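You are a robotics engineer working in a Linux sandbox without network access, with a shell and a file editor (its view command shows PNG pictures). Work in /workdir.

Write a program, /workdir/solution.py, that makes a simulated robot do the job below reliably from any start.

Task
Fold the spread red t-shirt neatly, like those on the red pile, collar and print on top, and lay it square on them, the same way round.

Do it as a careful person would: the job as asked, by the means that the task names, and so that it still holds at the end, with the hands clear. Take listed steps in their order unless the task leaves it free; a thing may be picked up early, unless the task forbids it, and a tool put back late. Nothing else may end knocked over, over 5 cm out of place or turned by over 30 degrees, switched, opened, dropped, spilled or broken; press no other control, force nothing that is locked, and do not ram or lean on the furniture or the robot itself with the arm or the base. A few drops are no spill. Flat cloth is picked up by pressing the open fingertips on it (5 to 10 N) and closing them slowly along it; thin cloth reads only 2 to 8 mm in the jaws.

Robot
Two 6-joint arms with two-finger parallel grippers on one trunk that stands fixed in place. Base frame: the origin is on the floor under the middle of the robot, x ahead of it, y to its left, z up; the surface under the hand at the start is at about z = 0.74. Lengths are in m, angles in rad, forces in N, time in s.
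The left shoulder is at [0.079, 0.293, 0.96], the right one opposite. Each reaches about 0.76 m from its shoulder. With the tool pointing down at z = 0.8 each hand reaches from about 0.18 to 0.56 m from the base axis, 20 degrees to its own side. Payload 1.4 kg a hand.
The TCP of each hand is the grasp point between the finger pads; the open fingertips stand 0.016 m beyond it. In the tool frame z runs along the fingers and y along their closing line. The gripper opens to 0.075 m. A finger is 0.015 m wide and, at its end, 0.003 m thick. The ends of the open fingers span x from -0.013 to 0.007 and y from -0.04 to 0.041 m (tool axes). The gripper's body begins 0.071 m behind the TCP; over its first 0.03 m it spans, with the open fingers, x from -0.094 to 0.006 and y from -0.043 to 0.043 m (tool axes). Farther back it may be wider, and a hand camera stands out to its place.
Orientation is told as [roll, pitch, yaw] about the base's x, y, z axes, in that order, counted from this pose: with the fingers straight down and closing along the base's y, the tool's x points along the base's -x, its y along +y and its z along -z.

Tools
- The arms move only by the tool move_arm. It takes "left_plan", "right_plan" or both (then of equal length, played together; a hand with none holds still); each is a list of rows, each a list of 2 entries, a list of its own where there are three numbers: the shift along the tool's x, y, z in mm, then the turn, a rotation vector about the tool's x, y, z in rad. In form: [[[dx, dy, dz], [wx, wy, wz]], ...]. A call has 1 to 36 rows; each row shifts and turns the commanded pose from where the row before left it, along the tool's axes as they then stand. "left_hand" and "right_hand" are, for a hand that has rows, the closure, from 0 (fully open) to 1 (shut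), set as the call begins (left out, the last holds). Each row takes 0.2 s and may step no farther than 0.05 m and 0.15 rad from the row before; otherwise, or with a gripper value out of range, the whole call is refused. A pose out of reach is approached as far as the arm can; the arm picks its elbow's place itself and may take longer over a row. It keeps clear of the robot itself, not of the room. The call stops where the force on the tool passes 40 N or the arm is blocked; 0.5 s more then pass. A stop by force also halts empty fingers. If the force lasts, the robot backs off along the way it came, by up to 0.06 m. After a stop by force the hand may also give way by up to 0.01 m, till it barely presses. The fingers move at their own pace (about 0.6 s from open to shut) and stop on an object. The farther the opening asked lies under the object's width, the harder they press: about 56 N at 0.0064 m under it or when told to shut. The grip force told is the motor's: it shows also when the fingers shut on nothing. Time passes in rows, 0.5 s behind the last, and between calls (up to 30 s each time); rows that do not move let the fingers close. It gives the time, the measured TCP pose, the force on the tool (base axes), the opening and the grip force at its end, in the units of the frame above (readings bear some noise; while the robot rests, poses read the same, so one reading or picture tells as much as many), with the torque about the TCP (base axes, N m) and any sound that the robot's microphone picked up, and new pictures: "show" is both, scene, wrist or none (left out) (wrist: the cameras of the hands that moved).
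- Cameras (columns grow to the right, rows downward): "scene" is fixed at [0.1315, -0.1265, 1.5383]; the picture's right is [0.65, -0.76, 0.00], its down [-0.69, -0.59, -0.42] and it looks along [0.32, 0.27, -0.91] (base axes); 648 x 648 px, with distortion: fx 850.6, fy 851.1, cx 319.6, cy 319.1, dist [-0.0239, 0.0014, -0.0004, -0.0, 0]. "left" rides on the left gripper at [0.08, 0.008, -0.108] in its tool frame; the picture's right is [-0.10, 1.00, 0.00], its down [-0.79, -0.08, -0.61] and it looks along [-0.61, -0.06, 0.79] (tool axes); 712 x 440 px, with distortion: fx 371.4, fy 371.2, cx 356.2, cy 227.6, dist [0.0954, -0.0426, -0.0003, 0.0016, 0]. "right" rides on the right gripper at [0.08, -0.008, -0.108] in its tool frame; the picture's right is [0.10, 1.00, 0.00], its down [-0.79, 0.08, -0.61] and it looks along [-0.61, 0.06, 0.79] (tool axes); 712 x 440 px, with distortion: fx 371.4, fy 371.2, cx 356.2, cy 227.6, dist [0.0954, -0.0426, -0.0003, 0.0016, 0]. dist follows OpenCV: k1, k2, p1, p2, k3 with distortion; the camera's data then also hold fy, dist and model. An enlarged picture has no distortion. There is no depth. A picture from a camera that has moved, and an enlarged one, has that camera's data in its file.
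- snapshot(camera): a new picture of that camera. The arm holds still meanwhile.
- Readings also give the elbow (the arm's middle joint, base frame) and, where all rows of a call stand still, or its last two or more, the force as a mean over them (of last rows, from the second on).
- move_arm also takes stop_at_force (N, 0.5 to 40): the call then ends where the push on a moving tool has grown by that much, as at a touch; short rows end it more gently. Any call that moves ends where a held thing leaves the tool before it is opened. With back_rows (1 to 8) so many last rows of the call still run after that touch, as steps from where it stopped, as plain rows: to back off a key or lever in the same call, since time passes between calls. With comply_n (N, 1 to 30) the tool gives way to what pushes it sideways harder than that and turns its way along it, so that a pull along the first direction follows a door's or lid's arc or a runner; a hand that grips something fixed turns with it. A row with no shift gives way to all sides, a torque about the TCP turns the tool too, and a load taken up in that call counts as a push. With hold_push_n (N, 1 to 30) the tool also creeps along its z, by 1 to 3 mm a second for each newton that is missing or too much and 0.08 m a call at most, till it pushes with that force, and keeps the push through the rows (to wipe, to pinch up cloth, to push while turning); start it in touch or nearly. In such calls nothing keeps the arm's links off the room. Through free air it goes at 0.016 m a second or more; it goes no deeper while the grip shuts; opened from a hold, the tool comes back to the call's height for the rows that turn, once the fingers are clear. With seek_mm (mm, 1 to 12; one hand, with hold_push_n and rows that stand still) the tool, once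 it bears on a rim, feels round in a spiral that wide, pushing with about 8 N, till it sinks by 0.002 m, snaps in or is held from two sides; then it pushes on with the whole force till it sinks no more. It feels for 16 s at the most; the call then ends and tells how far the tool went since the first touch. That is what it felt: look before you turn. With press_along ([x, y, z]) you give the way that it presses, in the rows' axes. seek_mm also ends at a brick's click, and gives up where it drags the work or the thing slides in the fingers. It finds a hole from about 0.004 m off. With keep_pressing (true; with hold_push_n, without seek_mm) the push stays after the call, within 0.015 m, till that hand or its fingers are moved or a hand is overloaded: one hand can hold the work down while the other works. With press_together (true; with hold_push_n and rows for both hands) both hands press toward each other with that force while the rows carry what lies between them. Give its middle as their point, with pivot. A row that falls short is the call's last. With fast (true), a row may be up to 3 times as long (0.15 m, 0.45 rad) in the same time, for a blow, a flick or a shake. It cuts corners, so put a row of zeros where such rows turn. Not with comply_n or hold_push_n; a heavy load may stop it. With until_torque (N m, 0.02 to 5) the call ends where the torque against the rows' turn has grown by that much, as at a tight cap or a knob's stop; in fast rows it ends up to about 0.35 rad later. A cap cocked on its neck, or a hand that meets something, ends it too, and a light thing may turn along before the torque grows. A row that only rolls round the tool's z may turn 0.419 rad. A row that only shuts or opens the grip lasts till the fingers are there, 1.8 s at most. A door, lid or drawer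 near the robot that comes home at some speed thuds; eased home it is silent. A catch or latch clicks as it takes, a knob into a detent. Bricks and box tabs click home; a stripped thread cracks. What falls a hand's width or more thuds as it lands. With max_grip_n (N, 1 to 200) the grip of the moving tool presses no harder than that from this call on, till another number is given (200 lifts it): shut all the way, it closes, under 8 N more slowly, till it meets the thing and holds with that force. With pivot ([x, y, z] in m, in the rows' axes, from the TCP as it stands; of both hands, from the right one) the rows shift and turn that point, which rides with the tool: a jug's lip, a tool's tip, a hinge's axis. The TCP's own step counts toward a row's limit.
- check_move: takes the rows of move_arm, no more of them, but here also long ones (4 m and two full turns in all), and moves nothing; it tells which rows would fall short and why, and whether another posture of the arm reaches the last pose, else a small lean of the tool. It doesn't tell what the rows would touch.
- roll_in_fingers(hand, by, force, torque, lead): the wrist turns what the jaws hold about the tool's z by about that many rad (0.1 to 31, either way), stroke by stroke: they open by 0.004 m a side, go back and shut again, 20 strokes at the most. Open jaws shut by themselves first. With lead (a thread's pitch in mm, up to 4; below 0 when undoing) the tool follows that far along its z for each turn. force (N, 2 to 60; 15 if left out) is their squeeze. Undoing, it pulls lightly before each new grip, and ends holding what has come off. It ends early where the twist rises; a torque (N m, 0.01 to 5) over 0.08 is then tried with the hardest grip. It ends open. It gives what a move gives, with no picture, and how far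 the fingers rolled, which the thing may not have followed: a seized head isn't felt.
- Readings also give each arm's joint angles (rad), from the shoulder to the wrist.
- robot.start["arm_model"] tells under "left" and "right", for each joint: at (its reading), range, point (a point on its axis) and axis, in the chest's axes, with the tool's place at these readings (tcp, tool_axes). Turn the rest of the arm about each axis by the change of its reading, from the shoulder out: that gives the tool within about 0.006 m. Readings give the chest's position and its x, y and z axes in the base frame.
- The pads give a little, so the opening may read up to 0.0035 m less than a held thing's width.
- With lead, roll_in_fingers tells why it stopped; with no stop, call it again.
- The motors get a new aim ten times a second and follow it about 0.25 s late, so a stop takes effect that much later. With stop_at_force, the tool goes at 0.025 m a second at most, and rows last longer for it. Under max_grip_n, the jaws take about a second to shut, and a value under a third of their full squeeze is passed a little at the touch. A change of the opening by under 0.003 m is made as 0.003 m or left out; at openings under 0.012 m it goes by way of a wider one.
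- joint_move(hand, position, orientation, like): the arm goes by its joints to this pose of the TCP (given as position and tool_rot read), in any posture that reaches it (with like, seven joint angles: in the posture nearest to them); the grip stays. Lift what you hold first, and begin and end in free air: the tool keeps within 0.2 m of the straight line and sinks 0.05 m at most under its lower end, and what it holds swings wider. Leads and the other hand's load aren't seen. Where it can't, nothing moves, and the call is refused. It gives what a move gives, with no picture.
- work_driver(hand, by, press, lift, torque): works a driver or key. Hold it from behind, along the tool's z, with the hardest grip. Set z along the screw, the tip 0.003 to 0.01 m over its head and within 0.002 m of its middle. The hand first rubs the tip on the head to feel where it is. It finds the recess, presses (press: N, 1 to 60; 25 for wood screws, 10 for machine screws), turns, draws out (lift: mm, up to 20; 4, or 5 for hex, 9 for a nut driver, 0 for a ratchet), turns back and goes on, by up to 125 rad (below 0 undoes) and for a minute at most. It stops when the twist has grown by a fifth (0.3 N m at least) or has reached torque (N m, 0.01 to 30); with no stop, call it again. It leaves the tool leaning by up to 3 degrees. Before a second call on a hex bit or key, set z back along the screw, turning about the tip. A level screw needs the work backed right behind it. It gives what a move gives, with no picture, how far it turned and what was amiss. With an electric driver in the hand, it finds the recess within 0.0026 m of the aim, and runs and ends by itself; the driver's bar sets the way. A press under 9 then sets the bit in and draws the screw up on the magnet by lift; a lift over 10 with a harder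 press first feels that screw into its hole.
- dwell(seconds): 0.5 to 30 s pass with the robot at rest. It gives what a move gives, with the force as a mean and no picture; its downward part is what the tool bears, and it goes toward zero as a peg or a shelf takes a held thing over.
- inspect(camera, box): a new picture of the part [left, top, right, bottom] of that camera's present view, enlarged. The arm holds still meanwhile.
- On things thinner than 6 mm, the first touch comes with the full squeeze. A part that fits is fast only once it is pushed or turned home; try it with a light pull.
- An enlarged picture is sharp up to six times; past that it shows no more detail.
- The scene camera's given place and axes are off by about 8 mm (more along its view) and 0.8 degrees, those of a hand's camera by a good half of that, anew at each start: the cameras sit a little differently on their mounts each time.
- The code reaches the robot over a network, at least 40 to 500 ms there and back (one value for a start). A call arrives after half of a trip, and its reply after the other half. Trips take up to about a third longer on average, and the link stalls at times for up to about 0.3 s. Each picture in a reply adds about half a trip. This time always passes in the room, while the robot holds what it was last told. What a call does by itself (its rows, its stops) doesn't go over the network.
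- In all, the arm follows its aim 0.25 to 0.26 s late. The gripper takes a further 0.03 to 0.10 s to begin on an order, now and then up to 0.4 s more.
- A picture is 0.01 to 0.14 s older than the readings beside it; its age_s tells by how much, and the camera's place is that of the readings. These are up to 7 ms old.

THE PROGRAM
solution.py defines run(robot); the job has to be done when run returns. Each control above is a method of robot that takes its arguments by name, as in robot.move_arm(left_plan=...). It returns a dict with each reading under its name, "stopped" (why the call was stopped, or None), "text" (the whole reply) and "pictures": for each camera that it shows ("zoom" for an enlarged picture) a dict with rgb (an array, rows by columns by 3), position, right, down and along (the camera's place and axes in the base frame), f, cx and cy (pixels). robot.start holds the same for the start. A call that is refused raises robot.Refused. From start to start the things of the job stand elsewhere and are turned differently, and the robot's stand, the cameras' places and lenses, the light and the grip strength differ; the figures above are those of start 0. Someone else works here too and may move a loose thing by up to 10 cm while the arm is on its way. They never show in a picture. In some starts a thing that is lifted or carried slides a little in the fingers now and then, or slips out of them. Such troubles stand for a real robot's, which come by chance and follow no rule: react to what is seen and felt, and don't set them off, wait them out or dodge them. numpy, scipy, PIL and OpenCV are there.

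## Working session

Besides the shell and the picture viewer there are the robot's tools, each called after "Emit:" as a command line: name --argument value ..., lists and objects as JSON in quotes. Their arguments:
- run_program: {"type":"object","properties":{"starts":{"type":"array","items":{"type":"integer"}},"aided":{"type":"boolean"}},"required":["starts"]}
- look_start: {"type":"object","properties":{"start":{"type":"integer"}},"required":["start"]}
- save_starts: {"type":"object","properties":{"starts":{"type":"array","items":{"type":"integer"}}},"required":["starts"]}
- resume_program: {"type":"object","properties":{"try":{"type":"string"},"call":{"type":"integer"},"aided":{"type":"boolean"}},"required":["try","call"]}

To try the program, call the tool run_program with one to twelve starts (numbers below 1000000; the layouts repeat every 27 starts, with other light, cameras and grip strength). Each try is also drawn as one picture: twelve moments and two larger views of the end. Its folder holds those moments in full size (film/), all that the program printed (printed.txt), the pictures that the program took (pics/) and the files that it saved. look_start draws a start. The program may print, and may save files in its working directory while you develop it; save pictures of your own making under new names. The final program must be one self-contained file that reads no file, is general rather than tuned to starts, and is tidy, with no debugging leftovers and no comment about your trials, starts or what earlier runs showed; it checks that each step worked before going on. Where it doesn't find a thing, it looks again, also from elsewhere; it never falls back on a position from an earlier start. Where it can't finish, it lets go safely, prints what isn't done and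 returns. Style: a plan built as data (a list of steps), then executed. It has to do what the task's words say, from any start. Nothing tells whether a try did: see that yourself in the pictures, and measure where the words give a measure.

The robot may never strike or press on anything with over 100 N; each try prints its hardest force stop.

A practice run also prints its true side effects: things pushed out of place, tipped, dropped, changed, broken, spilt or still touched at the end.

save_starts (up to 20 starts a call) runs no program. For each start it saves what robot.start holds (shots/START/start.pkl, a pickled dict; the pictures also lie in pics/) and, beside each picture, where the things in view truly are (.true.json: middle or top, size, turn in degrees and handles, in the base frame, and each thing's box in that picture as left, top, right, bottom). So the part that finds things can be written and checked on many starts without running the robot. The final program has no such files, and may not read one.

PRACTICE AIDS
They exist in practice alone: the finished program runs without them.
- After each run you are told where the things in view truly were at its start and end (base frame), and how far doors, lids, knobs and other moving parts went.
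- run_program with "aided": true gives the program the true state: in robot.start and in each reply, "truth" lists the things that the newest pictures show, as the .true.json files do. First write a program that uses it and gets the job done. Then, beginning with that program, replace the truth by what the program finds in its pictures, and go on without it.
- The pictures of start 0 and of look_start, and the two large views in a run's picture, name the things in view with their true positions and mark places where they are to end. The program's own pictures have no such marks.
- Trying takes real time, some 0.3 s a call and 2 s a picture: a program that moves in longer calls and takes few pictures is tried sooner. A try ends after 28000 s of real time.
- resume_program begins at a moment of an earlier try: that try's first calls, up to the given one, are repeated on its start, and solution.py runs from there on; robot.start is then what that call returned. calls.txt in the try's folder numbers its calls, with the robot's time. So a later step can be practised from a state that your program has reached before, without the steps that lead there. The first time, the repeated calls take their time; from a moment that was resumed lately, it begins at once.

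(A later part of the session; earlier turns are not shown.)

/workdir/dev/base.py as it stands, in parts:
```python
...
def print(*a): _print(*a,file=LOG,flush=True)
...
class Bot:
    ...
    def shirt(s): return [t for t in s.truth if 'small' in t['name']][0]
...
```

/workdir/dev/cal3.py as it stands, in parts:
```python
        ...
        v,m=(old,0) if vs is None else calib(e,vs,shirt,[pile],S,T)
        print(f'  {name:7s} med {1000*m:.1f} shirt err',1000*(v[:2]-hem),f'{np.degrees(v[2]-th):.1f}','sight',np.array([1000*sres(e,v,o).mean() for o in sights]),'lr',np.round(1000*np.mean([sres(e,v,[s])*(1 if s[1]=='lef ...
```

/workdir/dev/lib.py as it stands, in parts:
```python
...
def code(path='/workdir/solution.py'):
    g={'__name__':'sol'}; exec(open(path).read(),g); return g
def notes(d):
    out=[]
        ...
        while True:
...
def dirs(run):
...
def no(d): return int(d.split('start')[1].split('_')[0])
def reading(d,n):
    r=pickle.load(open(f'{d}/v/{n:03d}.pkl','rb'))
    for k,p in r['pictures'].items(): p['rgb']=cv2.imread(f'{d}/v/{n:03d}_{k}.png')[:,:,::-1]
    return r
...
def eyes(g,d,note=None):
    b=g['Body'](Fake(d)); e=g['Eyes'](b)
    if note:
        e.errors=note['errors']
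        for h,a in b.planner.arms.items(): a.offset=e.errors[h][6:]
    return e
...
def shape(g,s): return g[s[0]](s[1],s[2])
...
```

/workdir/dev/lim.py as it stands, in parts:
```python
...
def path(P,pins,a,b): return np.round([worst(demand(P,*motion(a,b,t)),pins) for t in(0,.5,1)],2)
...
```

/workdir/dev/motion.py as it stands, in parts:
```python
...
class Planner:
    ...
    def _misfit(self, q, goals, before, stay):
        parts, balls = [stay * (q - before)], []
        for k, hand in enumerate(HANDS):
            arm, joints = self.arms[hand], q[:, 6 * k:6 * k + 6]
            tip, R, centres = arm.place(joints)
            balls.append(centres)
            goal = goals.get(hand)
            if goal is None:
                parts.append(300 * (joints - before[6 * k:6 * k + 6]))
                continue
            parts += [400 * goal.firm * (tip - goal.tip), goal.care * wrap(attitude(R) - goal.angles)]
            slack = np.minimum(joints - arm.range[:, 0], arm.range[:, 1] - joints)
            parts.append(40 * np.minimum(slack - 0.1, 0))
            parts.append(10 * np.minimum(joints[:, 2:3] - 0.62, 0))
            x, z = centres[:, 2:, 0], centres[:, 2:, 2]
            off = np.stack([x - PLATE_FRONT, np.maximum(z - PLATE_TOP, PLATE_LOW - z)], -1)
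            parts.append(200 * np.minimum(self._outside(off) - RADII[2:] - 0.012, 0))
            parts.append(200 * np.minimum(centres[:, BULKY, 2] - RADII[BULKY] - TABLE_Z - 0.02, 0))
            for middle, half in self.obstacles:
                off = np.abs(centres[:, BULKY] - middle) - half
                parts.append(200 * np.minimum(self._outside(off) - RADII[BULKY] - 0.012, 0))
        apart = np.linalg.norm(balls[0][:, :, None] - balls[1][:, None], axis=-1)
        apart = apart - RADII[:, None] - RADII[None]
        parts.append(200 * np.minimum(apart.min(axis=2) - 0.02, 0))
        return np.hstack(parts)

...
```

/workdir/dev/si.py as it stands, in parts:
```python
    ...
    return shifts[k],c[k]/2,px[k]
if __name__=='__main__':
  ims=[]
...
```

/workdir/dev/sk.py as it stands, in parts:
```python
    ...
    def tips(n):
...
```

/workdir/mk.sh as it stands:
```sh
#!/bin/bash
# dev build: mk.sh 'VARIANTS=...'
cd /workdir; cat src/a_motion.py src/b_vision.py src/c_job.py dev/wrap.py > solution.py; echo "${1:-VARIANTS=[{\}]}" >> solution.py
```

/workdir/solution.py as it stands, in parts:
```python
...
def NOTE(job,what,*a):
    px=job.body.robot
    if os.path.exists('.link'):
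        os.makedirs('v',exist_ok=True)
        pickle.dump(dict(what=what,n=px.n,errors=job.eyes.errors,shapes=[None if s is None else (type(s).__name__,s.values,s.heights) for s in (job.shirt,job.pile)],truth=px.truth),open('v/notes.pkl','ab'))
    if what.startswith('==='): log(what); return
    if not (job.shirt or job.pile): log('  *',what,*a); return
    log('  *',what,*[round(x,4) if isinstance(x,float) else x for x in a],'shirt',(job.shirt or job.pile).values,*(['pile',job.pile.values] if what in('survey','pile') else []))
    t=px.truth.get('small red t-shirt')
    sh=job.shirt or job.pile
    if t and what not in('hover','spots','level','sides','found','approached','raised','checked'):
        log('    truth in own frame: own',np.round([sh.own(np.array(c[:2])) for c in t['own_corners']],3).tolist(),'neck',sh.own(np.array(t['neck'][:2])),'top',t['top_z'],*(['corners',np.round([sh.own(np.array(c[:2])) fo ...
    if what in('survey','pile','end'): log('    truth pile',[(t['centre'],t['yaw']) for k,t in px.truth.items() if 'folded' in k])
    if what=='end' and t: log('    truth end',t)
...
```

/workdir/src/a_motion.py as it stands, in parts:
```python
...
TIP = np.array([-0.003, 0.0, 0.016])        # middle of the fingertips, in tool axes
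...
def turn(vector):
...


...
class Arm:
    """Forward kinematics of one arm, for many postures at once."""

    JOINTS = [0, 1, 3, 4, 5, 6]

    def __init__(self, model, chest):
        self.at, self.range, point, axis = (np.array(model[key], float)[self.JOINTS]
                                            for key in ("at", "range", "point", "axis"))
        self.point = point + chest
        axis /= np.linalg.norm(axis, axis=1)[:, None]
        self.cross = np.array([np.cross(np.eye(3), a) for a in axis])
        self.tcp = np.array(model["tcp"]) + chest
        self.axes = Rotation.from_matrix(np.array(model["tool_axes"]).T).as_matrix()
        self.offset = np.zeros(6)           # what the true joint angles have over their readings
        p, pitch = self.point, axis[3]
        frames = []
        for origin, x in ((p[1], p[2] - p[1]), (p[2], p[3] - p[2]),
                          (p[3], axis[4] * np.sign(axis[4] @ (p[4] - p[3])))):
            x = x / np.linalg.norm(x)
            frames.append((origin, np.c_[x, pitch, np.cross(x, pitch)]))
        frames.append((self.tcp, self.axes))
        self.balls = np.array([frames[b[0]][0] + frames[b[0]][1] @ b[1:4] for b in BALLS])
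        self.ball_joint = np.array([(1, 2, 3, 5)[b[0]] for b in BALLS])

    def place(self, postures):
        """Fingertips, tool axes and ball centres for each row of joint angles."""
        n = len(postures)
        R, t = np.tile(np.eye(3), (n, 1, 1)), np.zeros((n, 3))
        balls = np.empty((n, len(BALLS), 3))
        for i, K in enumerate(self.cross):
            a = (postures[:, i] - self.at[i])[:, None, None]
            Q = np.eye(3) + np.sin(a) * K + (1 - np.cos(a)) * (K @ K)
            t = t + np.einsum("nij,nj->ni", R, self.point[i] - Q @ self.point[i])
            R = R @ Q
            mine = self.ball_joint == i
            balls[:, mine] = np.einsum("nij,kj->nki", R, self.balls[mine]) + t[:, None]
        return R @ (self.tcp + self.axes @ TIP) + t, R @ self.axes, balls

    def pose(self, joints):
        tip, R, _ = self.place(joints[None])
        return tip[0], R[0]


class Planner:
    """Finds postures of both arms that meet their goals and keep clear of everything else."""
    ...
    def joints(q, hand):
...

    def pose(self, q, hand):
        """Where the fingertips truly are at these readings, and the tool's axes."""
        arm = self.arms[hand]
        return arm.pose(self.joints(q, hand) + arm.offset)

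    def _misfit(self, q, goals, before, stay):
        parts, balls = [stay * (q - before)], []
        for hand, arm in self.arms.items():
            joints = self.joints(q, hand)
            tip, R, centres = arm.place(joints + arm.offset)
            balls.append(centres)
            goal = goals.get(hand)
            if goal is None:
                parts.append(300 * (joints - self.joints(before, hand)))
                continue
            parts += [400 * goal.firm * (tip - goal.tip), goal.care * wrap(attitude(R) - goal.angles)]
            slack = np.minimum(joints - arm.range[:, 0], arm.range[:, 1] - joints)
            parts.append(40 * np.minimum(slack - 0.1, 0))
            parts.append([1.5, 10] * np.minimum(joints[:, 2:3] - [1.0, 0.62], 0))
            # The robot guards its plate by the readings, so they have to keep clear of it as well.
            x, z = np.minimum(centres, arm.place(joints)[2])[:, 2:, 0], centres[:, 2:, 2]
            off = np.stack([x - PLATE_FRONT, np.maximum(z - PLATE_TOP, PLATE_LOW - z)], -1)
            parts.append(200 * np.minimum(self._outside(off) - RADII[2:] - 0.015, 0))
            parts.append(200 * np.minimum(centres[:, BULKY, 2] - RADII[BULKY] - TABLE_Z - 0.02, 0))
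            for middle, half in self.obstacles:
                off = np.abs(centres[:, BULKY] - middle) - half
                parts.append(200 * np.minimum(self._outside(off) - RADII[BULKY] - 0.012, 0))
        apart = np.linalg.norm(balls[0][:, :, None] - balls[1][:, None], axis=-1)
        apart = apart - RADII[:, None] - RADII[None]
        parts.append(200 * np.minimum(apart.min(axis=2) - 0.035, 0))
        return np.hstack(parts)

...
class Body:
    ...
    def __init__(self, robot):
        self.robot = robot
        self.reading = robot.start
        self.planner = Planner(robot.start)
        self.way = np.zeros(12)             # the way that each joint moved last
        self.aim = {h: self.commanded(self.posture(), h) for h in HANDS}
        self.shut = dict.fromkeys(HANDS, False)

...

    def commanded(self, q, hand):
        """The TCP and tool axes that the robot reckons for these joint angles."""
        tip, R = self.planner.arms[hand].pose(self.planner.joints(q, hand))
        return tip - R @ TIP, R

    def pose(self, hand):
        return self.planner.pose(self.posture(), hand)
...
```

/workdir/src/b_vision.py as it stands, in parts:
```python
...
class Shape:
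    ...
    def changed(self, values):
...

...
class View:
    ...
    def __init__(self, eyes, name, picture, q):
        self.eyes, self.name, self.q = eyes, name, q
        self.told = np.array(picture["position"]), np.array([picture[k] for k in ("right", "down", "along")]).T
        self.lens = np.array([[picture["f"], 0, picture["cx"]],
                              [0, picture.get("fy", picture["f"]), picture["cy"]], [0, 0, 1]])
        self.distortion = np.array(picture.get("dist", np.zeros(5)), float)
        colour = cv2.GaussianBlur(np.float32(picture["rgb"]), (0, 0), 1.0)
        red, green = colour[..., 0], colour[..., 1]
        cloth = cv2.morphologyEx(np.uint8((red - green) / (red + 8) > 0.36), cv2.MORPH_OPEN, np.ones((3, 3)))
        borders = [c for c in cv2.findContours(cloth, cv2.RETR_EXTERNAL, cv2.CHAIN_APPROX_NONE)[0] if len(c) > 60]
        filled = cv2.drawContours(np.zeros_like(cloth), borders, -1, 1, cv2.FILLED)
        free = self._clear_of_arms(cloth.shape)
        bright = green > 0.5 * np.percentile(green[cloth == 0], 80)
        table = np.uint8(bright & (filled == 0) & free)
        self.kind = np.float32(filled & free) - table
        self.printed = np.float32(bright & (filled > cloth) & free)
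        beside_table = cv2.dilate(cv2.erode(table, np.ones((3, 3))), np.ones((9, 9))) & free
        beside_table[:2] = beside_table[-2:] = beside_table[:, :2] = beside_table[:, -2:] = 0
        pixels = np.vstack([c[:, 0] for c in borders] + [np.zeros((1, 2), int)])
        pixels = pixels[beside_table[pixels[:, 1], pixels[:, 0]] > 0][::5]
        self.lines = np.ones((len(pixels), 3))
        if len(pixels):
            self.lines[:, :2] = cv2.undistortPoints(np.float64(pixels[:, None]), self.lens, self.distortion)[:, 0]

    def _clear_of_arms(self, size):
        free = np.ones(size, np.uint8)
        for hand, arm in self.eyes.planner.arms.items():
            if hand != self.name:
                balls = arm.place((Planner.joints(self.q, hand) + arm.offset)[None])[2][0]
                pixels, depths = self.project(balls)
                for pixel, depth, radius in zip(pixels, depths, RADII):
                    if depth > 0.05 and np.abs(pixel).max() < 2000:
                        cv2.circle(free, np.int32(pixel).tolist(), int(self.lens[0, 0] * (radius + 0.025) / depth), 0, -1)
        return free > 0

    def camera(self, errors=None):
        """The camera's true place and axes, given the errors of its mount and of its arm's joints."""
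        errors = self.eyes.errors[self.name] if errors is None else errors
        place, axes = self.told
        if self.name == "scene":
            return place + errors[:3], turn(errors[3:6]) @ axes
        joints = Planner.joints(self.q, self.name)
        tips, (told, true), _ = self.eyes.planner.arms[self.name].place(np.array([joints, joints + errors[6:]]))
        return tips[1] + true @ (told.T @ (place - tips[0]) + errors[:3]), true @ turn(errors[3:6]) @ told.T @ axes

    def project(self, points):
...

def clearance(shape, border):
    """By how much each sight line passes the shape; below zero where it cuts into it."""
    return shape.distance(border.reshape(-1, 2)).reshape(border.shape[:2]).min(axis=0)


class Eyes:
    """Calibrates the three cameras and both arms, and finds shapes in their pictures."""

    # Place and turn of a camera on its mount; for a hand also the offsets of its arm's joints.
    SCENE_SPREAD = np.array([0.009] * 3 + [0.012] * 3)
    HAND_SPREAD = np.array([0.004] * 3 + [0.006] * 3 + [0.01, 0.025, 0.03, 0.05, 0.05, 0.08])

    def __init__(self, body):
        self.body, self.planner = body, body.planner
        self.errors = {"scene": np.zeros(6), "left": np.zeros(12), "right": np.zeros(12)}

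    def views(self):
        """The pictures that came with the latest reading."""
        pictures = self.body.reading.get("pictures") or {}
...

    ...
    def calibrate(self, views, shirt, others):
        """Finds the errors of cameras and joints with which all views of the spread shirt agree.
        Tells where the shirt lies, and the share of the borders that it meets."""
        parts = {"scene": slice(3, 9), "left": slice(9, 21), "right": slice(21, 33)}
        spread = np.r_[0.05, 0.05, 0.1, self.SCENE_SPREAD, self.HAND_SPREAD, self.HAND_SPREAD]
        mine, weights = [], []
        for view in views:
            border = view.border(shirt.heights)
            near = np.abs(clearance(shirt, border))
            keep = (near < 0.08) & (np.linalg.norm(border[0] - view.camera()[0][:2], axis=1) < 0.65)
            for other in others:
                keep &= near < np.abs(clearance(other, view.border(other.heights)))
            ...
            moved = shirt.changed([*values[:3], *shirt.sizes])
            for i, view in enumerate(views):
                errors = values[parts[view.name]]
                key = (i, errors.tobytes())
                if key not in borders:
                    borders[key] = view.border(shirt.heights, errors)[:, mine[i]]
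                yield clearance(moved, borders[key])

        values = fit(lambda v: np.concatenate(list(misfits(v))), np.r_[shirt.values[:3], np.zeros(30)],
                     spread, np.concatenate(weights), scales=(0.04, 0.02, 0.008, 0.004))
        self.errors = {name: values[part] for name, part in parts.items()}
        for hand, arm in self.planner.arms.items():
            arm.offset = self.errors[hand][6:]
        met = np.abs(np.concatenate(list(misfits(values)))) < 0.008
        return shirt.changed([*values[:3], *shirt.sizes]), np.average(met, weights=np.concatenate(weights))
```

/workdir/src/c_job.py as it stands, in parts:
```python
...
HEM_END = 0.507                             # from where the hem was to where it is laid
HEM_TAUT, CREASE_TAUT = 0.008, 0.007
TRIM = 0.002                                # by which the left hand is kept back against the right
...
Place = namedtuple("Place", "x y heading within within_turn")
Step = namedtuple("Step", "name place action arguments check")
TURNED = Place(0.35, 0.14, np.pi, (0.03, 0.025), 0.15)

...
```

```bash
cd /workdir && cp src/a_motion.py dev/old_motion_031.py && cp src/b_vision.py dev/old_vision_031.py && cp src/c_job.py dev/old_job_031.py && python3 - <<'EOF'
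import re
p='src/a_motion.py'; s=open(p).read()
s=s.replace('''    JOINTS = [0, 1, 3, 4, 5, 6]

''','''    JOINTS = [0, 1, 3, 4, 5, 6]
    # The readings are zeroed with the tool over the table, which takes this much off each joint's error.
    ZEROED = np.array([[0, 0.16, 0.31, 0.23, 0, 0], [0, 0, 0, 0, 0, 0], [0, 0.37, 0.2, 0, 0, 0]])

''')
s=s.replace('''        self.offset = np.zeros(6)           # what the true joint angles have over their readings
''','''        self.errors = np.zeros(9)           # what the true joint angles and place have over their readings
''')
s=s.replace('''    def place(self, postures):
        """Fingertips, tool axes and ball centres for each row of joint angles."""''','''    def reckon(self, postures):
        """Fingertips, tool axes and ball centres for each row of joint angles, as the robot has them."""''')
s=s.replace('''    def pose(self, joints):
        tip, R, _ = self.place(joints[None])
        return tip[0], R[0]
''','''    def place(self, postures, errors=None):
        """The same as they truly are."""
        errors = self.errors if errors is None else errors
        tip, R, balls = self.reckon(postures + errors[:6])
        shift = self.ZEROED @ errors[:6] + errors[6:]
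        return tip + shift, R, balls + shift
''')
s=s.replace('''    def pose(self, q, hand):
        """Where the fingertips truly are at these readings, and the tool's axes."""
        arm = self.arms[hand]
        return arm.pose(self.joints(q, hand) + arm.offset)
''','''    def pose(self, q, hand, errors=None):
        """Where the fingertips truly are at these readings, and the tool's axes."""
        tip, R, _ = self.arms[hand].place(self.joints(q, hand)[None], errors)
        return tip[0], R[0]

    def commanded(self, q, hand):
        """The TCP and tool axes that the robot reckons for these joint angles."""
        tip, R, _ = self.arms[hand].reckon(self.joints(q, hand)[None])
        return tip[0] - R[0] @ TIP, R[0]
''')
s=s.replace("tip, R, centres = arm.place(joints + arm.offset)","tip, R, centres = arm.place(joints)")
s=s.replace("np.minimum(centres, arm.place(joints)[2])","np.minimum(centres, arm.reckon(joints)[2])")
s=s.replace('''    def commanded(self, q, hand):
        """The TCP and tool axes that the robot reckons for these joint angles."""
        tip, R = self.planner.arms[hand].pose(self.planner.joints(q, hand))
        return tip - R @ TIP, R

''','')
s=s.replace('''        self.way = np.zeros(12)             # the way''','''        self.commanded = self.planner.commanded
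        self.way = np.zeros(12)             # the way''')
open(p,'w').write(s)
p='src/b_vision.py'; s=open(p).read()
s=s.replace("balls = arm.place((Planner.joints(self.q, hand) + arm.offset)[None])[2][0]","balls = arm.place(Planner.joints(self.q, hand)[None])[2][0]")
s=s.replace('''        joints = Planner.joints(self.q, self.name)
        tips, (told, true), _ = self.eyes.planner.arms[self.name].place(np.array([joints, joints + errors[6:]]))
        return tips[1] + true @ (told.T @ (place - tips[0]) + errors[:3]), true @ turn(errors[3:6]) @ told.T @ axes
''','''        tip, R = self.eyes.planner.pose(self.q, self.name, errors[6:])
        return tip + R @ (place + errors[:3]), R @ turn(errors[3:6]) @ axes
''')
s=s.replace('''        self.told = np.array(picture["position"]), np.array([picture[k] for k in ("right", "down", "along")]).T
''','''        place, axes = np.array(picture["position"]), np.array([picture[k] for k in ("right", "down", "along")]).T
        if name in HANDS:
            tcp, R = eyes.planner.commanded(q, name)
            place, axes = R.T @ (place - tcp) - TIP, R.T @ axes
        self.mount = place, axes            # as told; of a hand's camera from the fingertips, in tool axes
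''')
s=s.replace("place, axes = self.told","place, axes = self.mount")
s=s.replace("given the errors of its mount and of its arm's joints.","given the errors of its mount and of its arm.")
s=s.replace('''for a hand also the offsets of its arm's joints.''','''for a hand also the errors of its arm's joints and place.''')
s=s.replace("[0.01, 0.025, 0.03, 0.05, 0.05, 0.08])","[0.007, 0.012, 0.015, 0.05, 0.035, 0.05, 0.002, 0.003, 0.004])")
s=s.replace('''"left": np.zeros(12), "right": np.zeros(12)}''','''"left": np.zeros(15), "right": np.zeros(15)}''')
s=s.replace('''"left": slice(9, 21), "right": slice(21, 33)}''','''"left": slice(9, 24), "right": slice(24, 39)}''')
s=s.replace("np.zeros(30)],","np.zeros(36)],")
s=s.replace("arm.offset = self.errors[hand][6:]","arm.errors = self.errors[hand][6:]")
open(p,'w').write(s)
p='dev/lib.py'; s=open(p).read()
s=s.replace("a.offset=e.errors[h][6:]","a.offset=a.errors=e.errors[h][6:]")
open(p,'w').write(s)
EOF
grep -n "offset\|\.place(" src/*.py | grep -v "^src/c_job.py:\(1\|2\|3\)[0-9]:" ; ./mk.sh; cp solution.py /tmp/new.py
cat > dev/cv1.py <<'EOF'
# held-out test of the calibration on run 031
from lib import *
import si,cal3
g0=cal3.g
G=code('/tmp/new.py'); np.set_printoptions(precision=1,suppress=True,linewidth=220)
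fit,clearance,HANDS=G['fit'],G['clearance'],G['HANDS']
def load(d):
    f=f'/tmp/cv_{no(d)}.pkl'
    if not os.path.exists(f):
        e,sv,base,sviews,sights,touches=cal3.load(d)
        N=notes(d); ns=[n['n'] for n in N if n['what']=='sight']
        pickle.dump((sv,ns,[[(v.name,o,ray) for v,o,ray in s] for s in sights],touches),open(f,'wb'))
    sv,ns,sights,touches=pickle.load(open(f,'rb'))
    e=eyes(G,d)
    base=[v for n in range(1,sv['n']+1) if os.path.exists(f'{d}/v/{n:03d}.pkl') for v in views(e,d,n)]
    sviews=[{v.name:v for v in views(e,d,n) if v.name!='scene'} for n in ns]
    sights=[[(vs[name],o,ray/np.linalg.norm(ray)) for name,o,ray in s] for vs,s in zip(sviews,sights)]
    return e,sv,base,[list(v.values()) for v in sviews],sights,touches
parts={"scene":slice(3,9),"left":slice(9,24),"right":slice(24,39)}
def sres(e,values,S):
    out=[]
    for v,other,ray in S:
        place,axes=v.camera(values[parts[v.name]]); tip,R=e.planner.pose(v.q,other,values[parts[other]][6:])
        d=axes@ray; P=place+d*((tip+R@[0,0,-0.023]-place)@d)
        out.append((P-tip)@R[:,1])
    return np.array(out)
def tres(e,values,T): return np.array([e.planner.pose(q,h,values[parts[h]][6:])[0][2]-0.742 for q in T for h in HANDS])
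def calib(e,views,shirt,others,S,T,hs=None,guess=None):
    hs=e.HAND_SPREAD if hs is None else hs; guess=np.zeros(15) if guess is None else guess
    spread=np.r_[0.05,0.05,0.1,e.SCENE_SPREAD,hs,hs]; mine,weights=[],[]
    for view in views:
        border=view.border(shirt.heights); near=np.abs(clearance(shirt,border))
        keep=(near<0.08)&(np.linalg.norm(border[0]-view.camera()[0][:2],axis=1)<0.65)
        for other in others: keep&=near<np.abs(clearance(other,view.border(other.heights)))
        mine.append(keep); weights.append(np.full(keep.sum(),0.3 if view.name=='scene' else 0.1))
    borders={}
    def misfits(values):
        moved=shirt.changed([*values[:3],*shirt.sizes])
        for i,view in enumerate(views):
            errors=values[parts[view.name]]; key=(i,errors.tobytes())
            if key not in borders: borders[key]=view.border(shirt.heights,errors)[:,mine[i]]
            yield clearance(moved,borders[key])
        yield sres(e,values,S); yield tres(e,values,T)
    W=np.concatenate(weights+[np.full(len(S),7),np.full(2*len(T),7)])
    return fit(lambda v:np.concatenate(list(misfits(v))),np.r_[shirt.values[:3],np.zeros(6),guess,guess],spread,W,scales=(0.04,0.02,0.008,0.004))
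if __name__=='__main__':
  for d in dirs('031'):
    if str(no(d)) not in sys.argv[1]: continue
    e,sv,base,sviews,sights,touches=load(d); shirt,pile=[shape(G,s) for s in sv['shapes']]
    t=sv['truth']['small red t-shirt']; oc=np.array(t['own_corners'])[:,:2]; hem=oc[:2].mean(0); nk=np.array(t['neck'][:2]); th=np.arctan2(*(nk-hem)[::-1])
    print(no(d)); gs=np.zeros(15); gs[7:9]=0.008,0.005; gs[14]=-0.004; hs=e.HAND_SPREAD.copy(); hs[7:9]=0.006,0.01; hs[14]=0.0015
    for name,vs,S,T,kw in(('outline',base,[],[],{}),('prior',base,[],[],dict(hs=hs,guess=gs)),('sight',base+sviews[2]+sviews[7],sights[2]+sights[7],[],dict(hs=hs,guess=gs)),('all',base+sum(sviews[:3],[]),sum(sights,[]),touches,dict(hs=hs,guess=gs))):
        v=calib(e,vs,shirt,[pile],S,T,**kw)
        print(f'  {name:7s} shirt err',1000*(v[:2]-hem),f'{np.degrees(v[2]-th):.1f}','sight',np.array([1000*sres(e,v,o).mean() for o in sights]),'touch',1000*tres(e,v,touches),flush=True)
EOF
cd dev; (OMP_NUM_THREADS=1 python3 cv1.py 1110,1111,1112,1113,1114,1115 > /tmp/a.txt 2>&1 &  OMP_NUM_THREADS=1 python3 cv1.py 1116,1117,1118,1119,1120,1121 > /tmp/b.txt 2>&1; wait); cat /tmp/a.txt /tmp/b.txt
```

```text
src/a_motion.py:145:        tip, R, _ = self.arms[hand].place(self.joints(q, hand)[None], errors)
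src/a_motion.py:157:            tip, R, centres = arm.place(joints)
src/b_vision.py:156:                balls = arm.place(Planner.joints(self.q, hand)[None])[2][0]
src/c_job.py:581:                    self.place(*step.place)
1110
  outline shirt err [-2.2  8.1] 0.3 sight [-6.9 -6.4 -6.  -5.5 -6.8 -6.5 -3.1 -7.1 -4.9 -6.8 -6.8] touch [ 5.1  2.5  3.2  0.7  4.3  4.5  2.5  5.2  3.8 -0.1  6.6  1.9  3.6  5.8]
  prior   shirt err [-1.1  7.6] 0.3 sight [-6.3 -5.6 -5.5 -5.  -6.4 -6.4 -3.  -6.1 -4.5 -6.4 -6.7] touch [ 3.4  1.4  0.7 -1.2  1.2  1.8 -0.   2.6  0.8 -2.1  4.4  1.2  1.8  3.9]
  sight   shirt err [-1.9  5.8] 0.4 sight [-1.9 -0.2 -0.3 -0.6 -2.3 -2.6  2.  -0.3  0.2 -2.  -3.1] touch [ 2.6  1.6  0.4 -1.1  1.3  1.7 -0.3  2.3  0.9 -1.8  3.9  1.8  1.   3.6]
  all     shirt err [-2.8  5.3] 0.4 sight [-0.1 -0.1 -0.1  1.  -1.1 -0.8  2.4 -0.6  1.2 -0.7 -0.7] touch [ 1.8  0.  -0.6 -2.1  0.1  1.2 -1.2  1.7 -0.3 -2.6  2.9  0.2  0.3  2.6]
1111
  outline shirt err [-2.5  0.7] -0.1 sight [-6.  -4.4 -4.1 -5.6 -3.9 -2.6 -1.9 -4.6 -4.3 -5.8 -0.6] touch [ 2.  -0.7  1.3 -1.2  2.6  2.2  0.6  1.3  2.4 -1.6  0.6 -0.5  1.4  1.9]
  prior   shirt err [-1.7  1.5] -0.1 sight [-6.7 -4.5 -4.  -6.1 -4.7 -3.4 -2.2 -4.1 -5.1 -6.7 -1.5] touch [ 1.2 -0.9 -0.  -2.8  0.9 -0.3 -0.8 -1.1  0.8 -3.4 -0.5 -0.3  0.6  0.5]
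  sight   shirt err [-0.5 -1.6] 0.3 sight [-2.  -0.3 -0.1 -1.6 -1.7 -0.6  1.6 -0.2 -1.8 -3.3  1.1] touch [ 0.8 -0.9  0.  -2.9  1.5 -0.5 -0.7 -1.2  1.2 -3.6 -0.6 -0.4  0.1  0.5]
  all     shirt err [-0.5 -2.1] 0.3 sight [-0.2 -0.3 -0.1  0.  -0.6 -0.7  0.5  0.5  0.2 -0.7  1.2] touch [ 1.  -0.3 -0.2 -1.9  0.9  0.9 -1.   0.3  0.6 -2.6 -0.7 -0.1  0.3  1.6]
1112
  outline shirt err [-2.2  3.8] 0.1 sight [-2.2 -0.6 -2.  -1.8 -2.  -2.   1.1 -2.1 -1.1 -2.9 -1.4] touch [ 4.7  1.   5.2  0.6  7.   1.5  5.   1.3  5.4 -2.2  5.4  0.6  3.   1.7]
  prior   shirt err [-1.9  2.3] 0.1 sight [-1.1  0.2 -1.5 -1.1 -1.3 -1.2  1.1 -1.5 -0.8 -2.1 -0.4] touch [ 0.7  0.9  0.2 -0.1  1.3  0.2 -0.1  0.1 -0.3 -2.9  0.8  0.9 -1.1  1. ]
  sight   shirt err [-0.6  3.1] -0.1 sight [ 0.1  1.3 -0.3  0.3  0.2 -0.1  2.2  0.1  1.  -0.5  0.6] touch [ 0.2  0.6 -0.2 -0.2  0.9  0.3 -0.5  0.1 -0.7 -3.   0.3  0.6 -1.5  0.9]
  all     shirt err [-1.1  3.3] 0.0 sight [-0.1  0.5 -1.   0.1 -0.  -0.6  1.2 -0.4  1.1 -0.3  0.2] touch [ 0.7  0.3  0.  -0.4  0.9  0.3 -0.3  0.1 -0.5 -3.1  0.8  0.2 -1.2  0.7]
1113
  outline shirt err [-0.7  0.1] 0.2 sight [ 2.7 -0.3  0.2  1.4  0.4 -0.8  1.9 -1.6 -0.1 -1.5  0.5] touch [ 6.4  1.2  4.4  1.3  5.   2.9  3.2  4.9  4.3 -2.7  7.1 -2.6  3.9  5.1]
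  prior   shirt err [-0.2 -0.3] 0.3 sight [ 2.5  1.2  1.5  1.5  0.5 -0.7  3.   0.3  0.  -1.1  0.3] touch [ 3.8  0.2  1.5 -1.1  1.9 -0.6  0.2  1.4  1.2 -5.2  4.4 -2.8  1.3  2.7]
  sight   shirt err [-0.5  0.9] 0.3 sight [ 1.4 -0.   0.4  0.7 -0.3 -1.9  1.9 -0.6 -0.7 -1.8 -0.9] touch [ 3.3  0.3  1.  -0.9  1.4 -0.3 -0.2  1.7  0.7 -4.9  3.8 -2.7  0.9  2.9]
  all     shirt err [-0.2  1.1] 0.3 sight [ 1.4 -0.   0.5  1.2 -0.4 -2.   1.7 -0.3 -0.6 -1.2 -1. ] touch [ 2.3  0.5  0.  -0.8  0.4 -0.4 -1.2  1.6 -0.3 -4.9  2.8 -2.4 -0.2  3. ]
1114
  outline shirt err [-0.4  3.2] 0.1 sight [-1.5 -1.4 -2.1 -1.9 -1.4 -3.3  0.5 -2.2 -0.9 -3.3 -2.7] touch [ 1.4  2.8  2.   3.2  3.9  4.7  1.2  6.4  3.7 -0.5  2.7 -0.3 -1.3  6.6]
  prior   shirt err [1.2 3.7] 0.1 sight [-2.5 -2.5 -3.  -2.4 -2.3 -3.9 -1.1 -2.6 -1.9 -4.3 -3.4] touch [ 0.2  1.1 -0.7 -0.  -0.2  0.1 -1.7  1.9 -0.2 -4.   0.7 -1.2 -2.6  3.4]
  sight   shirt err [0.1 2.2] 0.1 sight [ 0.6  1.  -0.1  0.4  0.3 -0.9  2.4 -0.   0.4 -1.8 -0. ] touch [ 0.2  0.7 -0.7 -0.4 -0.  -0.3 -1.7  1.4 -0.1 -4.   0.7 -1.3 -2.6  2.8]
  all     shirt err [-0.2  2.9] -0.1 sight [ 0.8  0.6 -0.6  0.6  0.1 -1.3  1.3 -0.3  0.6 -1.3 -0.2] touch [ 1.1  0.6 -0.3 -0.5  0.1 -0.5 -1.3  1.2  0.1 -4.   1.4 -1.3 -1.8  2.6]
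1115
  outline shirt err [-0.8  3.6] 0.0 sight [-3.4 -4.  -3.5 -2.6 -3.2 -5.1 -3.5 -4.  -1.5 -3.  -3.9] touch [ 4.9 -0.5  3.7 -0.6  4.8  2.6  2.9  3.5  2.9 -2.3  4.3 -1.8  3.4  4.1]
  prior   shirt err [0.2 3.9] -0.0 sight [-3.8 -3.9 -3.5 -3.  -3.2 -4.9 -3.7 -3.6 -1.9 -3.4 -3.9] touch [ 2.2 -0.7 -0.  -2.   0.3  0.4 -0.9  1.3 -1.4 -3.8  1.1 -1.5  0.6  2.7]
  sight   shirt err [-0.6  3.1] 0.0 sight [-1.6 -0.9 -0.4 -0.5 -0.7 -2.8 -0.7  0.   1.  -0.9 -1.8] touch [ 1.6 -0.6 -0.2 -2.   0.5  0.3 -1.   1.  -1.3 -3.6  0.6 -1.1  0.2  2.5]
  all     shirt err [-0.4  3.3] 0.1 sight [-0.5 -0.4  0.3  0.7 -0.2 -1.3  0.4 -0.1  1.2 -0.5 -0. ] touch [ 1.6 -0.2 -0.2 -1.7  0.4  0.6 -1.   1.4 -1.4 -3.3  0.6 -0.7  0.1  2.9]
1116
  outline shirt err [-0.7  1.4] -0.2 sight [-3.2 -0.6  0.2 -2.9 -1.7 -2.3  2.5 -1.7 -0.7 -3.2 -2.3] touch [ 4.9  3.9  4.2  2.5  5.4  3.2  1.4  2.9  5.1 -0.6  3.9  1.7  2.   3.7]
  prior   shirt err [0.5 1.6] -0.3 sight [-2.7 -1.  -0.1 -2.5 -1.8 -2.4  1.6 -1.5 -0.8 -3.1 -2.3] touch [ 1.5  1.9 -0.1 -0.1  0.4  0.1 -3.  -0.1  0.2 -3.3 -0.1 -0.1 -1.6  1.1]
  sight   shirt err [0.2 1.4] -0.2 sight [-1.2 -0.3  0.6 -1.  -0.9 -2.   2.1 -0.5  0.5 -2.1 -1.9] touch [ 1.   1.2 -0.4 -0.6  0.1 -0.2 -3.2 -0.4 -0.2 -3.6 -0.5 -0.7 -1.9  0.6]
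  all     shirt err [0.4 0.9] -0.2 sight [ 0.7 -0.5  0.4  0.7 -0.2 -1.   1.9 -0.9  1.1 -0.9 -0.5] touch [ 1.9  1.1  0.  -0.3  0.2  0.4 -2.8  0.1  0.1 -3.3  0.2 -1.  -1.2  0.9]
1117
  outline shirt err [-2.6  2.5] -0.1 sight [-0.2  4.2  3.3  1.6  1.3  1.6  6.6  3.2  2.2  0.3  1.5] touch [ 9.6  6.6  9.7  4.4 10.8  4.7  6.7  6.4 11.   1.4 11.6  4.4  6.5  7.8]
  prior   shirt err [-1.8  0.9] -0.1 sight [1.4 4.9 3.7 2.9 2.4 2.5 6.2 3.9 3.1 1.8 2.4] touch [ 3.5  3.8  2.4  1.2  2.9  1.2 -0.7  2.9  2.9 -1.8  4.9  1.7  0.3  4.6]
  sight   shirt err [-1.7  2.8] -0.3 sight [-0.2  1.1  0.2  1.3 -0.3 -0.1  2.7  0.2  0.5 -1.2  0. ] touch [ 3.3  3.5  2.1  1.3  2.3  1.6 -0.8  3.3  2.3 -1.6  4.4  1.3  0.3  4.6]
  all     shirt err [-1.1  3.7] -0.2 sight [ 0.1  0.2 -0.5  1.7 -0.4 -0.5  1.6 -0.1  0.9 -0.6 -0.3] touch [ 2.1  1.7  0.6 -0.3  0.5  0.1 -2.4  1.8  0.7 -3.4  3.1 -0.6 -1.   3.1]
1118
  outline shirt err [1.5 1.7] 0.3 sight [-3.1  0.1 -0.9 -3.1 -2.4 -3.1  0.4 -1.8 -2.7 -2.7 -1.5] touch [2.8 5.1 1.7 4.9 2.8 5.3 1.1 5.5 2.5 2.6 4.3 5.3 2.  7.4]
  prior   shirt err [1.3 2.5] 0.2 sight [-3.  -0.8 -1.6 -2.9 -2.5 -3.3 -0.6 -2.2 -2.9 -3.  -1.8] touch [ 3.5  3.2  1.6  2.4  2.   2.5  0.9  2.6  1.7 -0.   4.5  3.6  2.7  5. ]
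  sight   shirt err [1.1 1.3] 0.3 sight [-1.1  1.2  0.2 -1.1 -0.9 -1.7  1.2 -0.2 -1.3 -1.4 -0.3] touch [ 3.5  3.1  1.6  2.3  2.   2.3  0.9  2.4  1.7 -0.1  4.5  3.6  2.7  4.8]
  all     shirt err [-1.2  1.5] 0.5 sight [-0.1  0.6  0.   0.2 -0.1 -1.2  1.  -0.4 -0.1 -0.3  0.3] touch [ 1.4  0.2 -0.3  0.1  0.1  0.8 -0.9  0.9 -0.2 -2.2  2.4  0.3  0.8  2.7]
1119
  outline shirt err [-0.3  1. ] -0.1 sight [ 1.4  3.2  3.4  0.8  0.9  1.4  5.2  1.8  2.6  2.1 -1. ] touch [ 4.   2.   5.   2.3  7.5  3.7  2.6  5.2  7.4  0.2  8.  -0.8  1.2  4.9]
  prior   shirt err [0.6 0. ] -0.1 sight [2.7 3.5 3.4 1.8 1.9 2.5 4.3 2.6 3.4 3.3 0.2] touch [-0.   0.5 -1.2 -0.5 -0.4 -0.  -3.9  1.5 -0.4 -2.7  2.8 -1.7 -3.   2.1]
  sight   shirt err [-0.2  1.2] -0.1 sight [ 0.2  0.4  0.5 -0.6 -0.6 -0.1  1.2 -0.3  1.   0.7 -2.5] touch [-0.4  0.5 -1.6 -0.2 -0.9  0.4 -4.1  1.8 -1.  -2.4  2.2 -1.8 -3.1  2.3]
  all     shirt err [-0.4  2. ] -0.1 sight [ 0.4  0.1  0.3 -0.4 -0.7  0.4  1.1 -0.7  0.6  0.2 -1.6] touch [ 1.1  0.6 -0.5 -0.5 -0.2 -0.1 -3.   1.4 -0.2 -2.6  3.4 -1.5 -1.5  2.1]
1120
  outline shirt err [-0.2 -1.8] 0.0 sight [-3.1  1.6  0.  -0.9 -0.7 -4.5  0.8  2.3  1.7 -0.9 -4.9] touch [4.3 5.2 3.9 3.3 4.9 4.9 2.7 5.7 5.2 1.3 6.4 3.3 1.3 6.6]
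  prior   shirt err [-0.7 -1.7] 0.0 sight [-2.4  1.  -0.6 -0.7 -0.6 -4.2 -0.   1.8  1.6 -0.8 -4.3] touch [ 1.6  3.  -0.1  0.5  0.   1.6 -1.3  2.4  0.4 -1.5  2.9  1.6 -1.5  3.7]
  sight   shirt err [-0.  -0.3] -0.1 sight [-1.4  0.6 -0.8 -0.7 -0.7 -3.6  0.3  1.   1.1 -1.2 -3.8] touch [ 1.5  3.1 -0.2  0.7 -0.1  1.9 -1.4  2.6  0.3 -1.4  2.9  1.5 -1.6  3.9]
  all     shirt err [ 0.5 -0.6] -0.1 sight [ 0.7  0.5 -0.8  0.8  0.  -1.5  0.9  0.   1.1 -0.8 -1. ] touch [ 2.2  1.5 -0.  -0.8 -0.5  0.5 -1.4  1.2  0.  -2.8  3.3 -0.1 -1.   2.4]
1121
  outline shirt err [ 0.1 -0.1] 0.1 sight [-1.2 -3.1 -3.5 -3.6 -2.4 -1.8  0.1 -4.8 -4.6 -5.1 -0.2] touch [ 2.6  1.6  1.9  1.7  3.6  3.6  0.1  4.3  1.7 -1.3  1.9 -1.9  1.2  3. ]
  prior   shirt err [0.7 0.4] 0.1 sight [-1.9 -2.3 -2.5 -3.6 -2.7 -2.1  0.8 -3.2 -4.9 -5.6 -0.7] touch [ 1.9  0.1  0.7 -1.5  2.  -0.9 -1.1 -0.1  0.2 -4.7  1.  -2.7  0.5 -0.1]
  sight   shirt err [ 2.2 -0.4] 0.2 sight [ 0.   0.3 -0.1 -0.6 -0.8 -0.8  2.6 -0.2 -2.4 -3.   0.6] touch [ 1.6  0.1  0.6 -1.7  2.1 -1.2 -1.2 -0.4  0.2 -4.9  0.8 -2.5  0.2 -0.3]
  all     shirt err [ 0.9 -0.1] 0.3 sight [ 0.8 -0.3 -0.3  0.6 -0.1 -1.4  1.3  0.5 -0.5 -0.9  0.2] touch [ 1.1  0.4  0.  -0.8  1.4  0.3 -1.8  1.  -0.4 -3.9  0.2 -2.5 -0.3  0.6]
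```

```bash
cd /workdir && python3 - <<'EOF'
p='src/a_motion.py'; s=open(p).read()
s=s.replace('''    # The readings are zeroed''','''    SAG = np.array([0, 0.008, 0.005, 0, 0, 0])      # by which each joint gives under the arm's weight
    # The readings are zeroed''')
s=s.replace("self.reckon(postures + errors[:6])","self.reckon(postures + self.SAG + errors[:6])")
open(p,'w').write(s)
p='src/b_vision.py'; s=open(p).read()
s=s.replace("[0.007, 0.012, 0.015, 0.05, 0.035, 0.05, 0.002, 0.003, 0.004])","[0.006, 0.006, 0.01, 0.05, 0.03, 0.045, 0.002, 0.003, 0.0015])")
open(p,'w').write(s)
p='src/c_job.py'; s=open(p).read()
s=s.replace("TURNED = Place(0.35,","TURNED = Place(0.33,")
s=s.replace("HEM_TAUT, CREASE_TAUT = 0.008, 0.007","HEM_TAUT, CREASE_TAUT = 0.008, 0.006")
open(p,'w').write(s)
EOF
./mk.sh; cp solution.py /tmp/new.py; cd dev; sed -i "s/^    for name,vs,S,T,kw in(.*$/    for name,vs,S,T,kw in(('outline',base,[],[],{}),):/" cv1.py;  OMP_NUM_THREADS=1 python3 cv1.py 1110,1111,1112,1113,1114,1115,1116,1117,1118,1119,1120,1121 | grep outline; cd ..; OMP_NUM_THREADS=1 python3 dev/mock2.py 0 5 2>&1 | grep -E "Not|Could|Error|start|cpu|File|MOCK|!!" | uniq
```

```text
  outline shirt err [-3.6  7.6] 0.3 sight [-6.2 -5.7 -5.6 -5.  -6.5 -6.4 -3.1 -6.3 -4.6 -6.5 -6.7] touch [ 3.5  1.4  0.7 -1.2  1.1  1.8 -0.1  2.6  0.8 -2.1  4.5  1.2  1.8  3.9]
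  outline shirt err [-4.5  1.3] -0.2 sight [-6.5 -4.1 -3.7 -6.  -4.4 -3.  -1.8 -3.8 -4.9 -6.5 -1.1] touch [ 1.3 -0.8  0.  -2.7  1.  -0.3 -0.7 -1.1  0.8 -3.3 -0.4 -0.2  0.6  0.5]
  outline shirt err [-4.6  2.1] 0.1 sight [-1.   0.3 -1.4 -1.  -1.2 -1.   1.3 -1.5 -0.8 -2.  -0.2] touch [ 0.7  0.9  0.2 -0.1  1.3  0.3 -0.1  0.1 -0.4 -2.9  0.8  0.9 -1.   1. ]
  outline shirt err [-2.9 -0.3] 0.3 sight [ 2.5  1.3  1.6  1.6  0.6 -0.8  3.   0.4  0.1 -1.   0.3] touch [ 3.8  0.2  1.5 -1.1  2.  -0.6  0.3  1.4  1.3 -5.1  4.4 -2.8  1.3  2.7]
  outline shirt err [-1.4  3.8] 0.1 sight [-2.6 -2.6 -3.1 -2.5 -2.4 -4.1 -1.3 -2.7 -2.  -4.3 -3.6] touch [ 0.3  1.2 -0.7 -0.  -0.1  0.1 -1.7  2.  -0.1 -4.   0.7 -1.2 -2.5  3.5]
  outline shirt err [-2.4  3.8] -0.0 sight [-3.6 -3.8 -3.4 -2.9 -3.1 -5.  -3.7 -3.4 -1.7 -3.2 -4. ] touch [ 2.2 -0.7  0.  -2.   0.4  0.4 -0.9  1.4 -1.4 -3.8  1.1 -1.5  0.6  2.8]
  outline shirt err [-2.3  1.3] -0.3 sight [-2.3 -0.6  0.2 -2.2 -1.5 -2.   2.  -1.2 -0.5 -2.7 -1.9] touch [ 1.5  1.9 -0.1 -0.1  0.5  0.1 -2.9 -0.1  0.2 -3.2 -0.  -0.1 -1.6  1.1]
  outline shirt err [-4.5  0.9] -0.1 sight [1.5 5.  3.7 3.  2.4 2.4 6.2 4.1 3.3 1.9 2.3] touch [ 3.6  3.8  2.5  1.2  2.9  1.2 -0.6  2.9  3.  -1.8  4.9  1.8  0.3  4.6]
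  outline shirt err [-1.1  2.5] 0.2 sight [-2.5 -0.6 -1.3 -2.2 -2.  -2.8 -0.2 -1.9 -2.5 -2.6 -1.4] touch [3.6 3.3 1.6 2.5 2.  2.7 0.9 2.8 1.7 0.  4.6 3.6 2.8 5.2]
  outline shirt err [-2.1 -0. ] -0.1 sight [2.7 3.6 3.5 1.9 1.9 2.5 4.2 2.8 3.6 3.5 0.1] touch [-0.   0.5 -1.2 -0.4 -0.3 -0.  -3.9  1.5 -0.3 -2.7  2.8 -1.7 -3.   2.1]
  outline shirt err [-3.3 -1.6] -0.0 sight [-2.2  1.2 -0.4 -0.5 -0.4 -4.1  0.   2.1  1.9 -0.5 -4.3] touch [ 1.6  3.1 -0.   0.6  0.   1.6 -1.3  2.4  0.4 -1.4  3.   1.6 -1.5  3.8]
  outline shirt err [-2.3  0.2] 0.1 sight [-1.8 -2.1 -2.3 -3.5 -2.5 -1.9  1.  -3.  -4.7 -5.4 -0.5] touch [ 1.9  0.1  0.7 -1.5  2.  -0.8 -1.1 -0.1  0.2 -4.7  1.  -2.6  0.5 -0.1]
== start 0
      !! strain right [ 0.59  -0.205  0.766] elbow 0.96 att [-0.52  0.06  0.31] want [-0.53  0.06  0.  ]
      !! arms near 0.035
      !! strain right [ 0.595 -0.137  0.847] elbow 0.98 att [-0.3   0.08  0.47] want [-0.31  0.    0.  ]
      !! strain right [0.588 0.052 0.829] elbow 0.97 att [0.44 0.03 0.73] want [0.43 0.   0.  ]
      !! arms near 0.035
      !! strain right [0.587 0.078 0.762] elbow 0.93 att [0.59 0.16 0.74] want [0.53 0.   0.  ]
      !! arms near 0.035
      !! strain right [0.587 0.078 0.762] elbow 0.94 att [0.59 0.16 0.74] want [0.53 0.   0.  ]
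      !! arms near 0.035
      !! strain right [ 0.558 -0.015  0.762] elbow 0.94 att [ 0.8  -0.06  0.44] want [0.8 0.  0. ]
      !! arms near 0.035
      !! strain right [ 0.564 -0.135  0.755] elbow 1.13 att [ 0.8  -0.08  0.32] want [0.8 0.  0. ]
      !! arms near 0.035
      !! strain left [0.597 0.205 0.766] elbow 0.98 att [ 0.51 -0.06  0.35] want [ 0.53 -0.06  0.  ]
      !! arms near 0.035
      !! strain left [0.597 0.205 0.756] elbow 0.93 att [ 0.52 -0.06  0.33] want [ 0.53 -0.06  0.  ]
      !! strain left [0.603 0.136 0.848] elbow 0.98 att [ 0.29 -0.09  0.5 ] want [0.31 0.   0.  ]
      !! strain left [ 0.595 -0.051  0.834] elbow 0.97 att [-0.45 -0.04  0.76] want [-0.43  0.    0.  ]
      !! arms near 0.035
      !! strain left [ 0.594 -0.077  0.768] elbow 0.93 att [-0.59 -0.15  0.77] want [-0.53  0.    0.  ]
      !! arms near 0.035
      !! strain left [ 0.594 -0.077  0.768] elbow 0.94 att [-0.59 -0.15  0.77] want [-0.53  0.    0.  ]
      !! arms near 0.035
      !! strain left [0.55  0.015 0.762] elbow 0.94 att [-0.81  0.11  0.39] want [-0.8  0.   0. ]
      !! strain left [0.59  0.075 0.755] elbow 0.93 att [-0.81  0.16  0.4 ] want [-0.8  0.   0. ]
      !! arms near 0.035
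      !! arms near 0.036
      !! arms near 0.035
cpu 11.3 sim 256
== start 5
      !! arms near 0.035
      !! strain left [0.63  0.24  0.754] elbow 0.97 att [-0.89  0.21  0.36] want [-0.88  0.    0.  ]
      !! arms near 0.035
      !! strain right [ 0.59  -0.205  0.766] elbow 0.96 att [-0.52  0.06  0.31] want [-0.53  0.06  0.  ]
      !! arms near 0.035
      !! strain right [ 0.596 -0.136  0.847] elbow 0.98 att [-0.3   0.08  0.47] want [-0.31  0.    0.  ]
      !! strain right [0.588 0.051 0.829] elbow 0.97 att [0.44 0.03 0.73] want [0.43 0.   0.  ]
      !! arms near 0.035
      !! strain right [0.587 0.077 0.762] elbow 0.93 att [0.59 0.16 0.74] want [0.53 0.   0.  ]
      !! arms near 0.035
      !! strain right [0.587 0.077 0.762] elbow 0.94 att [0.59 0.16 0.74] want [0.53 0.   0.  ]
      !! arms near 0.035
      !! strain right [ 0.558 -0.015  0.762] elbow 0.94 att [ 0.8  -0.06  0.44] want [0.8 0.  0. ]
      !! arms near 0.035
      !! strain right [ 0.564 -0.135  0.755] elbow 1.13 att [ 0.8  -0.08  0.32] want [0.8 0.  0. ]
      !! arms near 0.035
      !! strain left [0.597 0.205 0.766] elbow 0.98 att [ 0.51 -0.06  0.35] want [ 0.53 -0.06  0.  ]
      !! arms near 0.035
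      !! strain left [0.597 0.205 0.756] elbow 0.93 att [ 0.52 -0.06  0.33] want [ 0.53 -0.06  0.  ]
      !! strain left [0.603 0.136 0.848] elbow 0.98 att [ 0.29 -0.09  0.5 ] want [0.31 0.   0.  ]
      !! strain left [ 0.595 -0.051  0.834] elbow 0.97 att [-0.45 -0.04  0.76] want [-0.43  0.    0.  ]
      !! arms near 0.035
      !! strain left [ 0.594 -0.077  0.768] elbow 0.93 att [-0.59 -0.15  0.77] want [-0.53  0.    0.  ]
      !! arms near 0.035
      !! strain left [ 0.594 -0.077  0.768] elbow 0.94 att [-0.59 -0.15  0.77] want [-0.53  0.    0.  ]
      !! arms near 0.035
      !! strain left [0.55  0.015 0.762] elbow 0.94 att [-0.81  0.11  0.39] want [-0.8  0.   0. ]
      !! strain left [0.59  0.074 0.756] elbow 0.93 att [-0.81  0.16  0.4 ] want [-0.8  0.   0. ]
      !! arms near 0.035
      !! arms near 0.036
      !! arms near 0.035
cpu 11.9 sim 264
```

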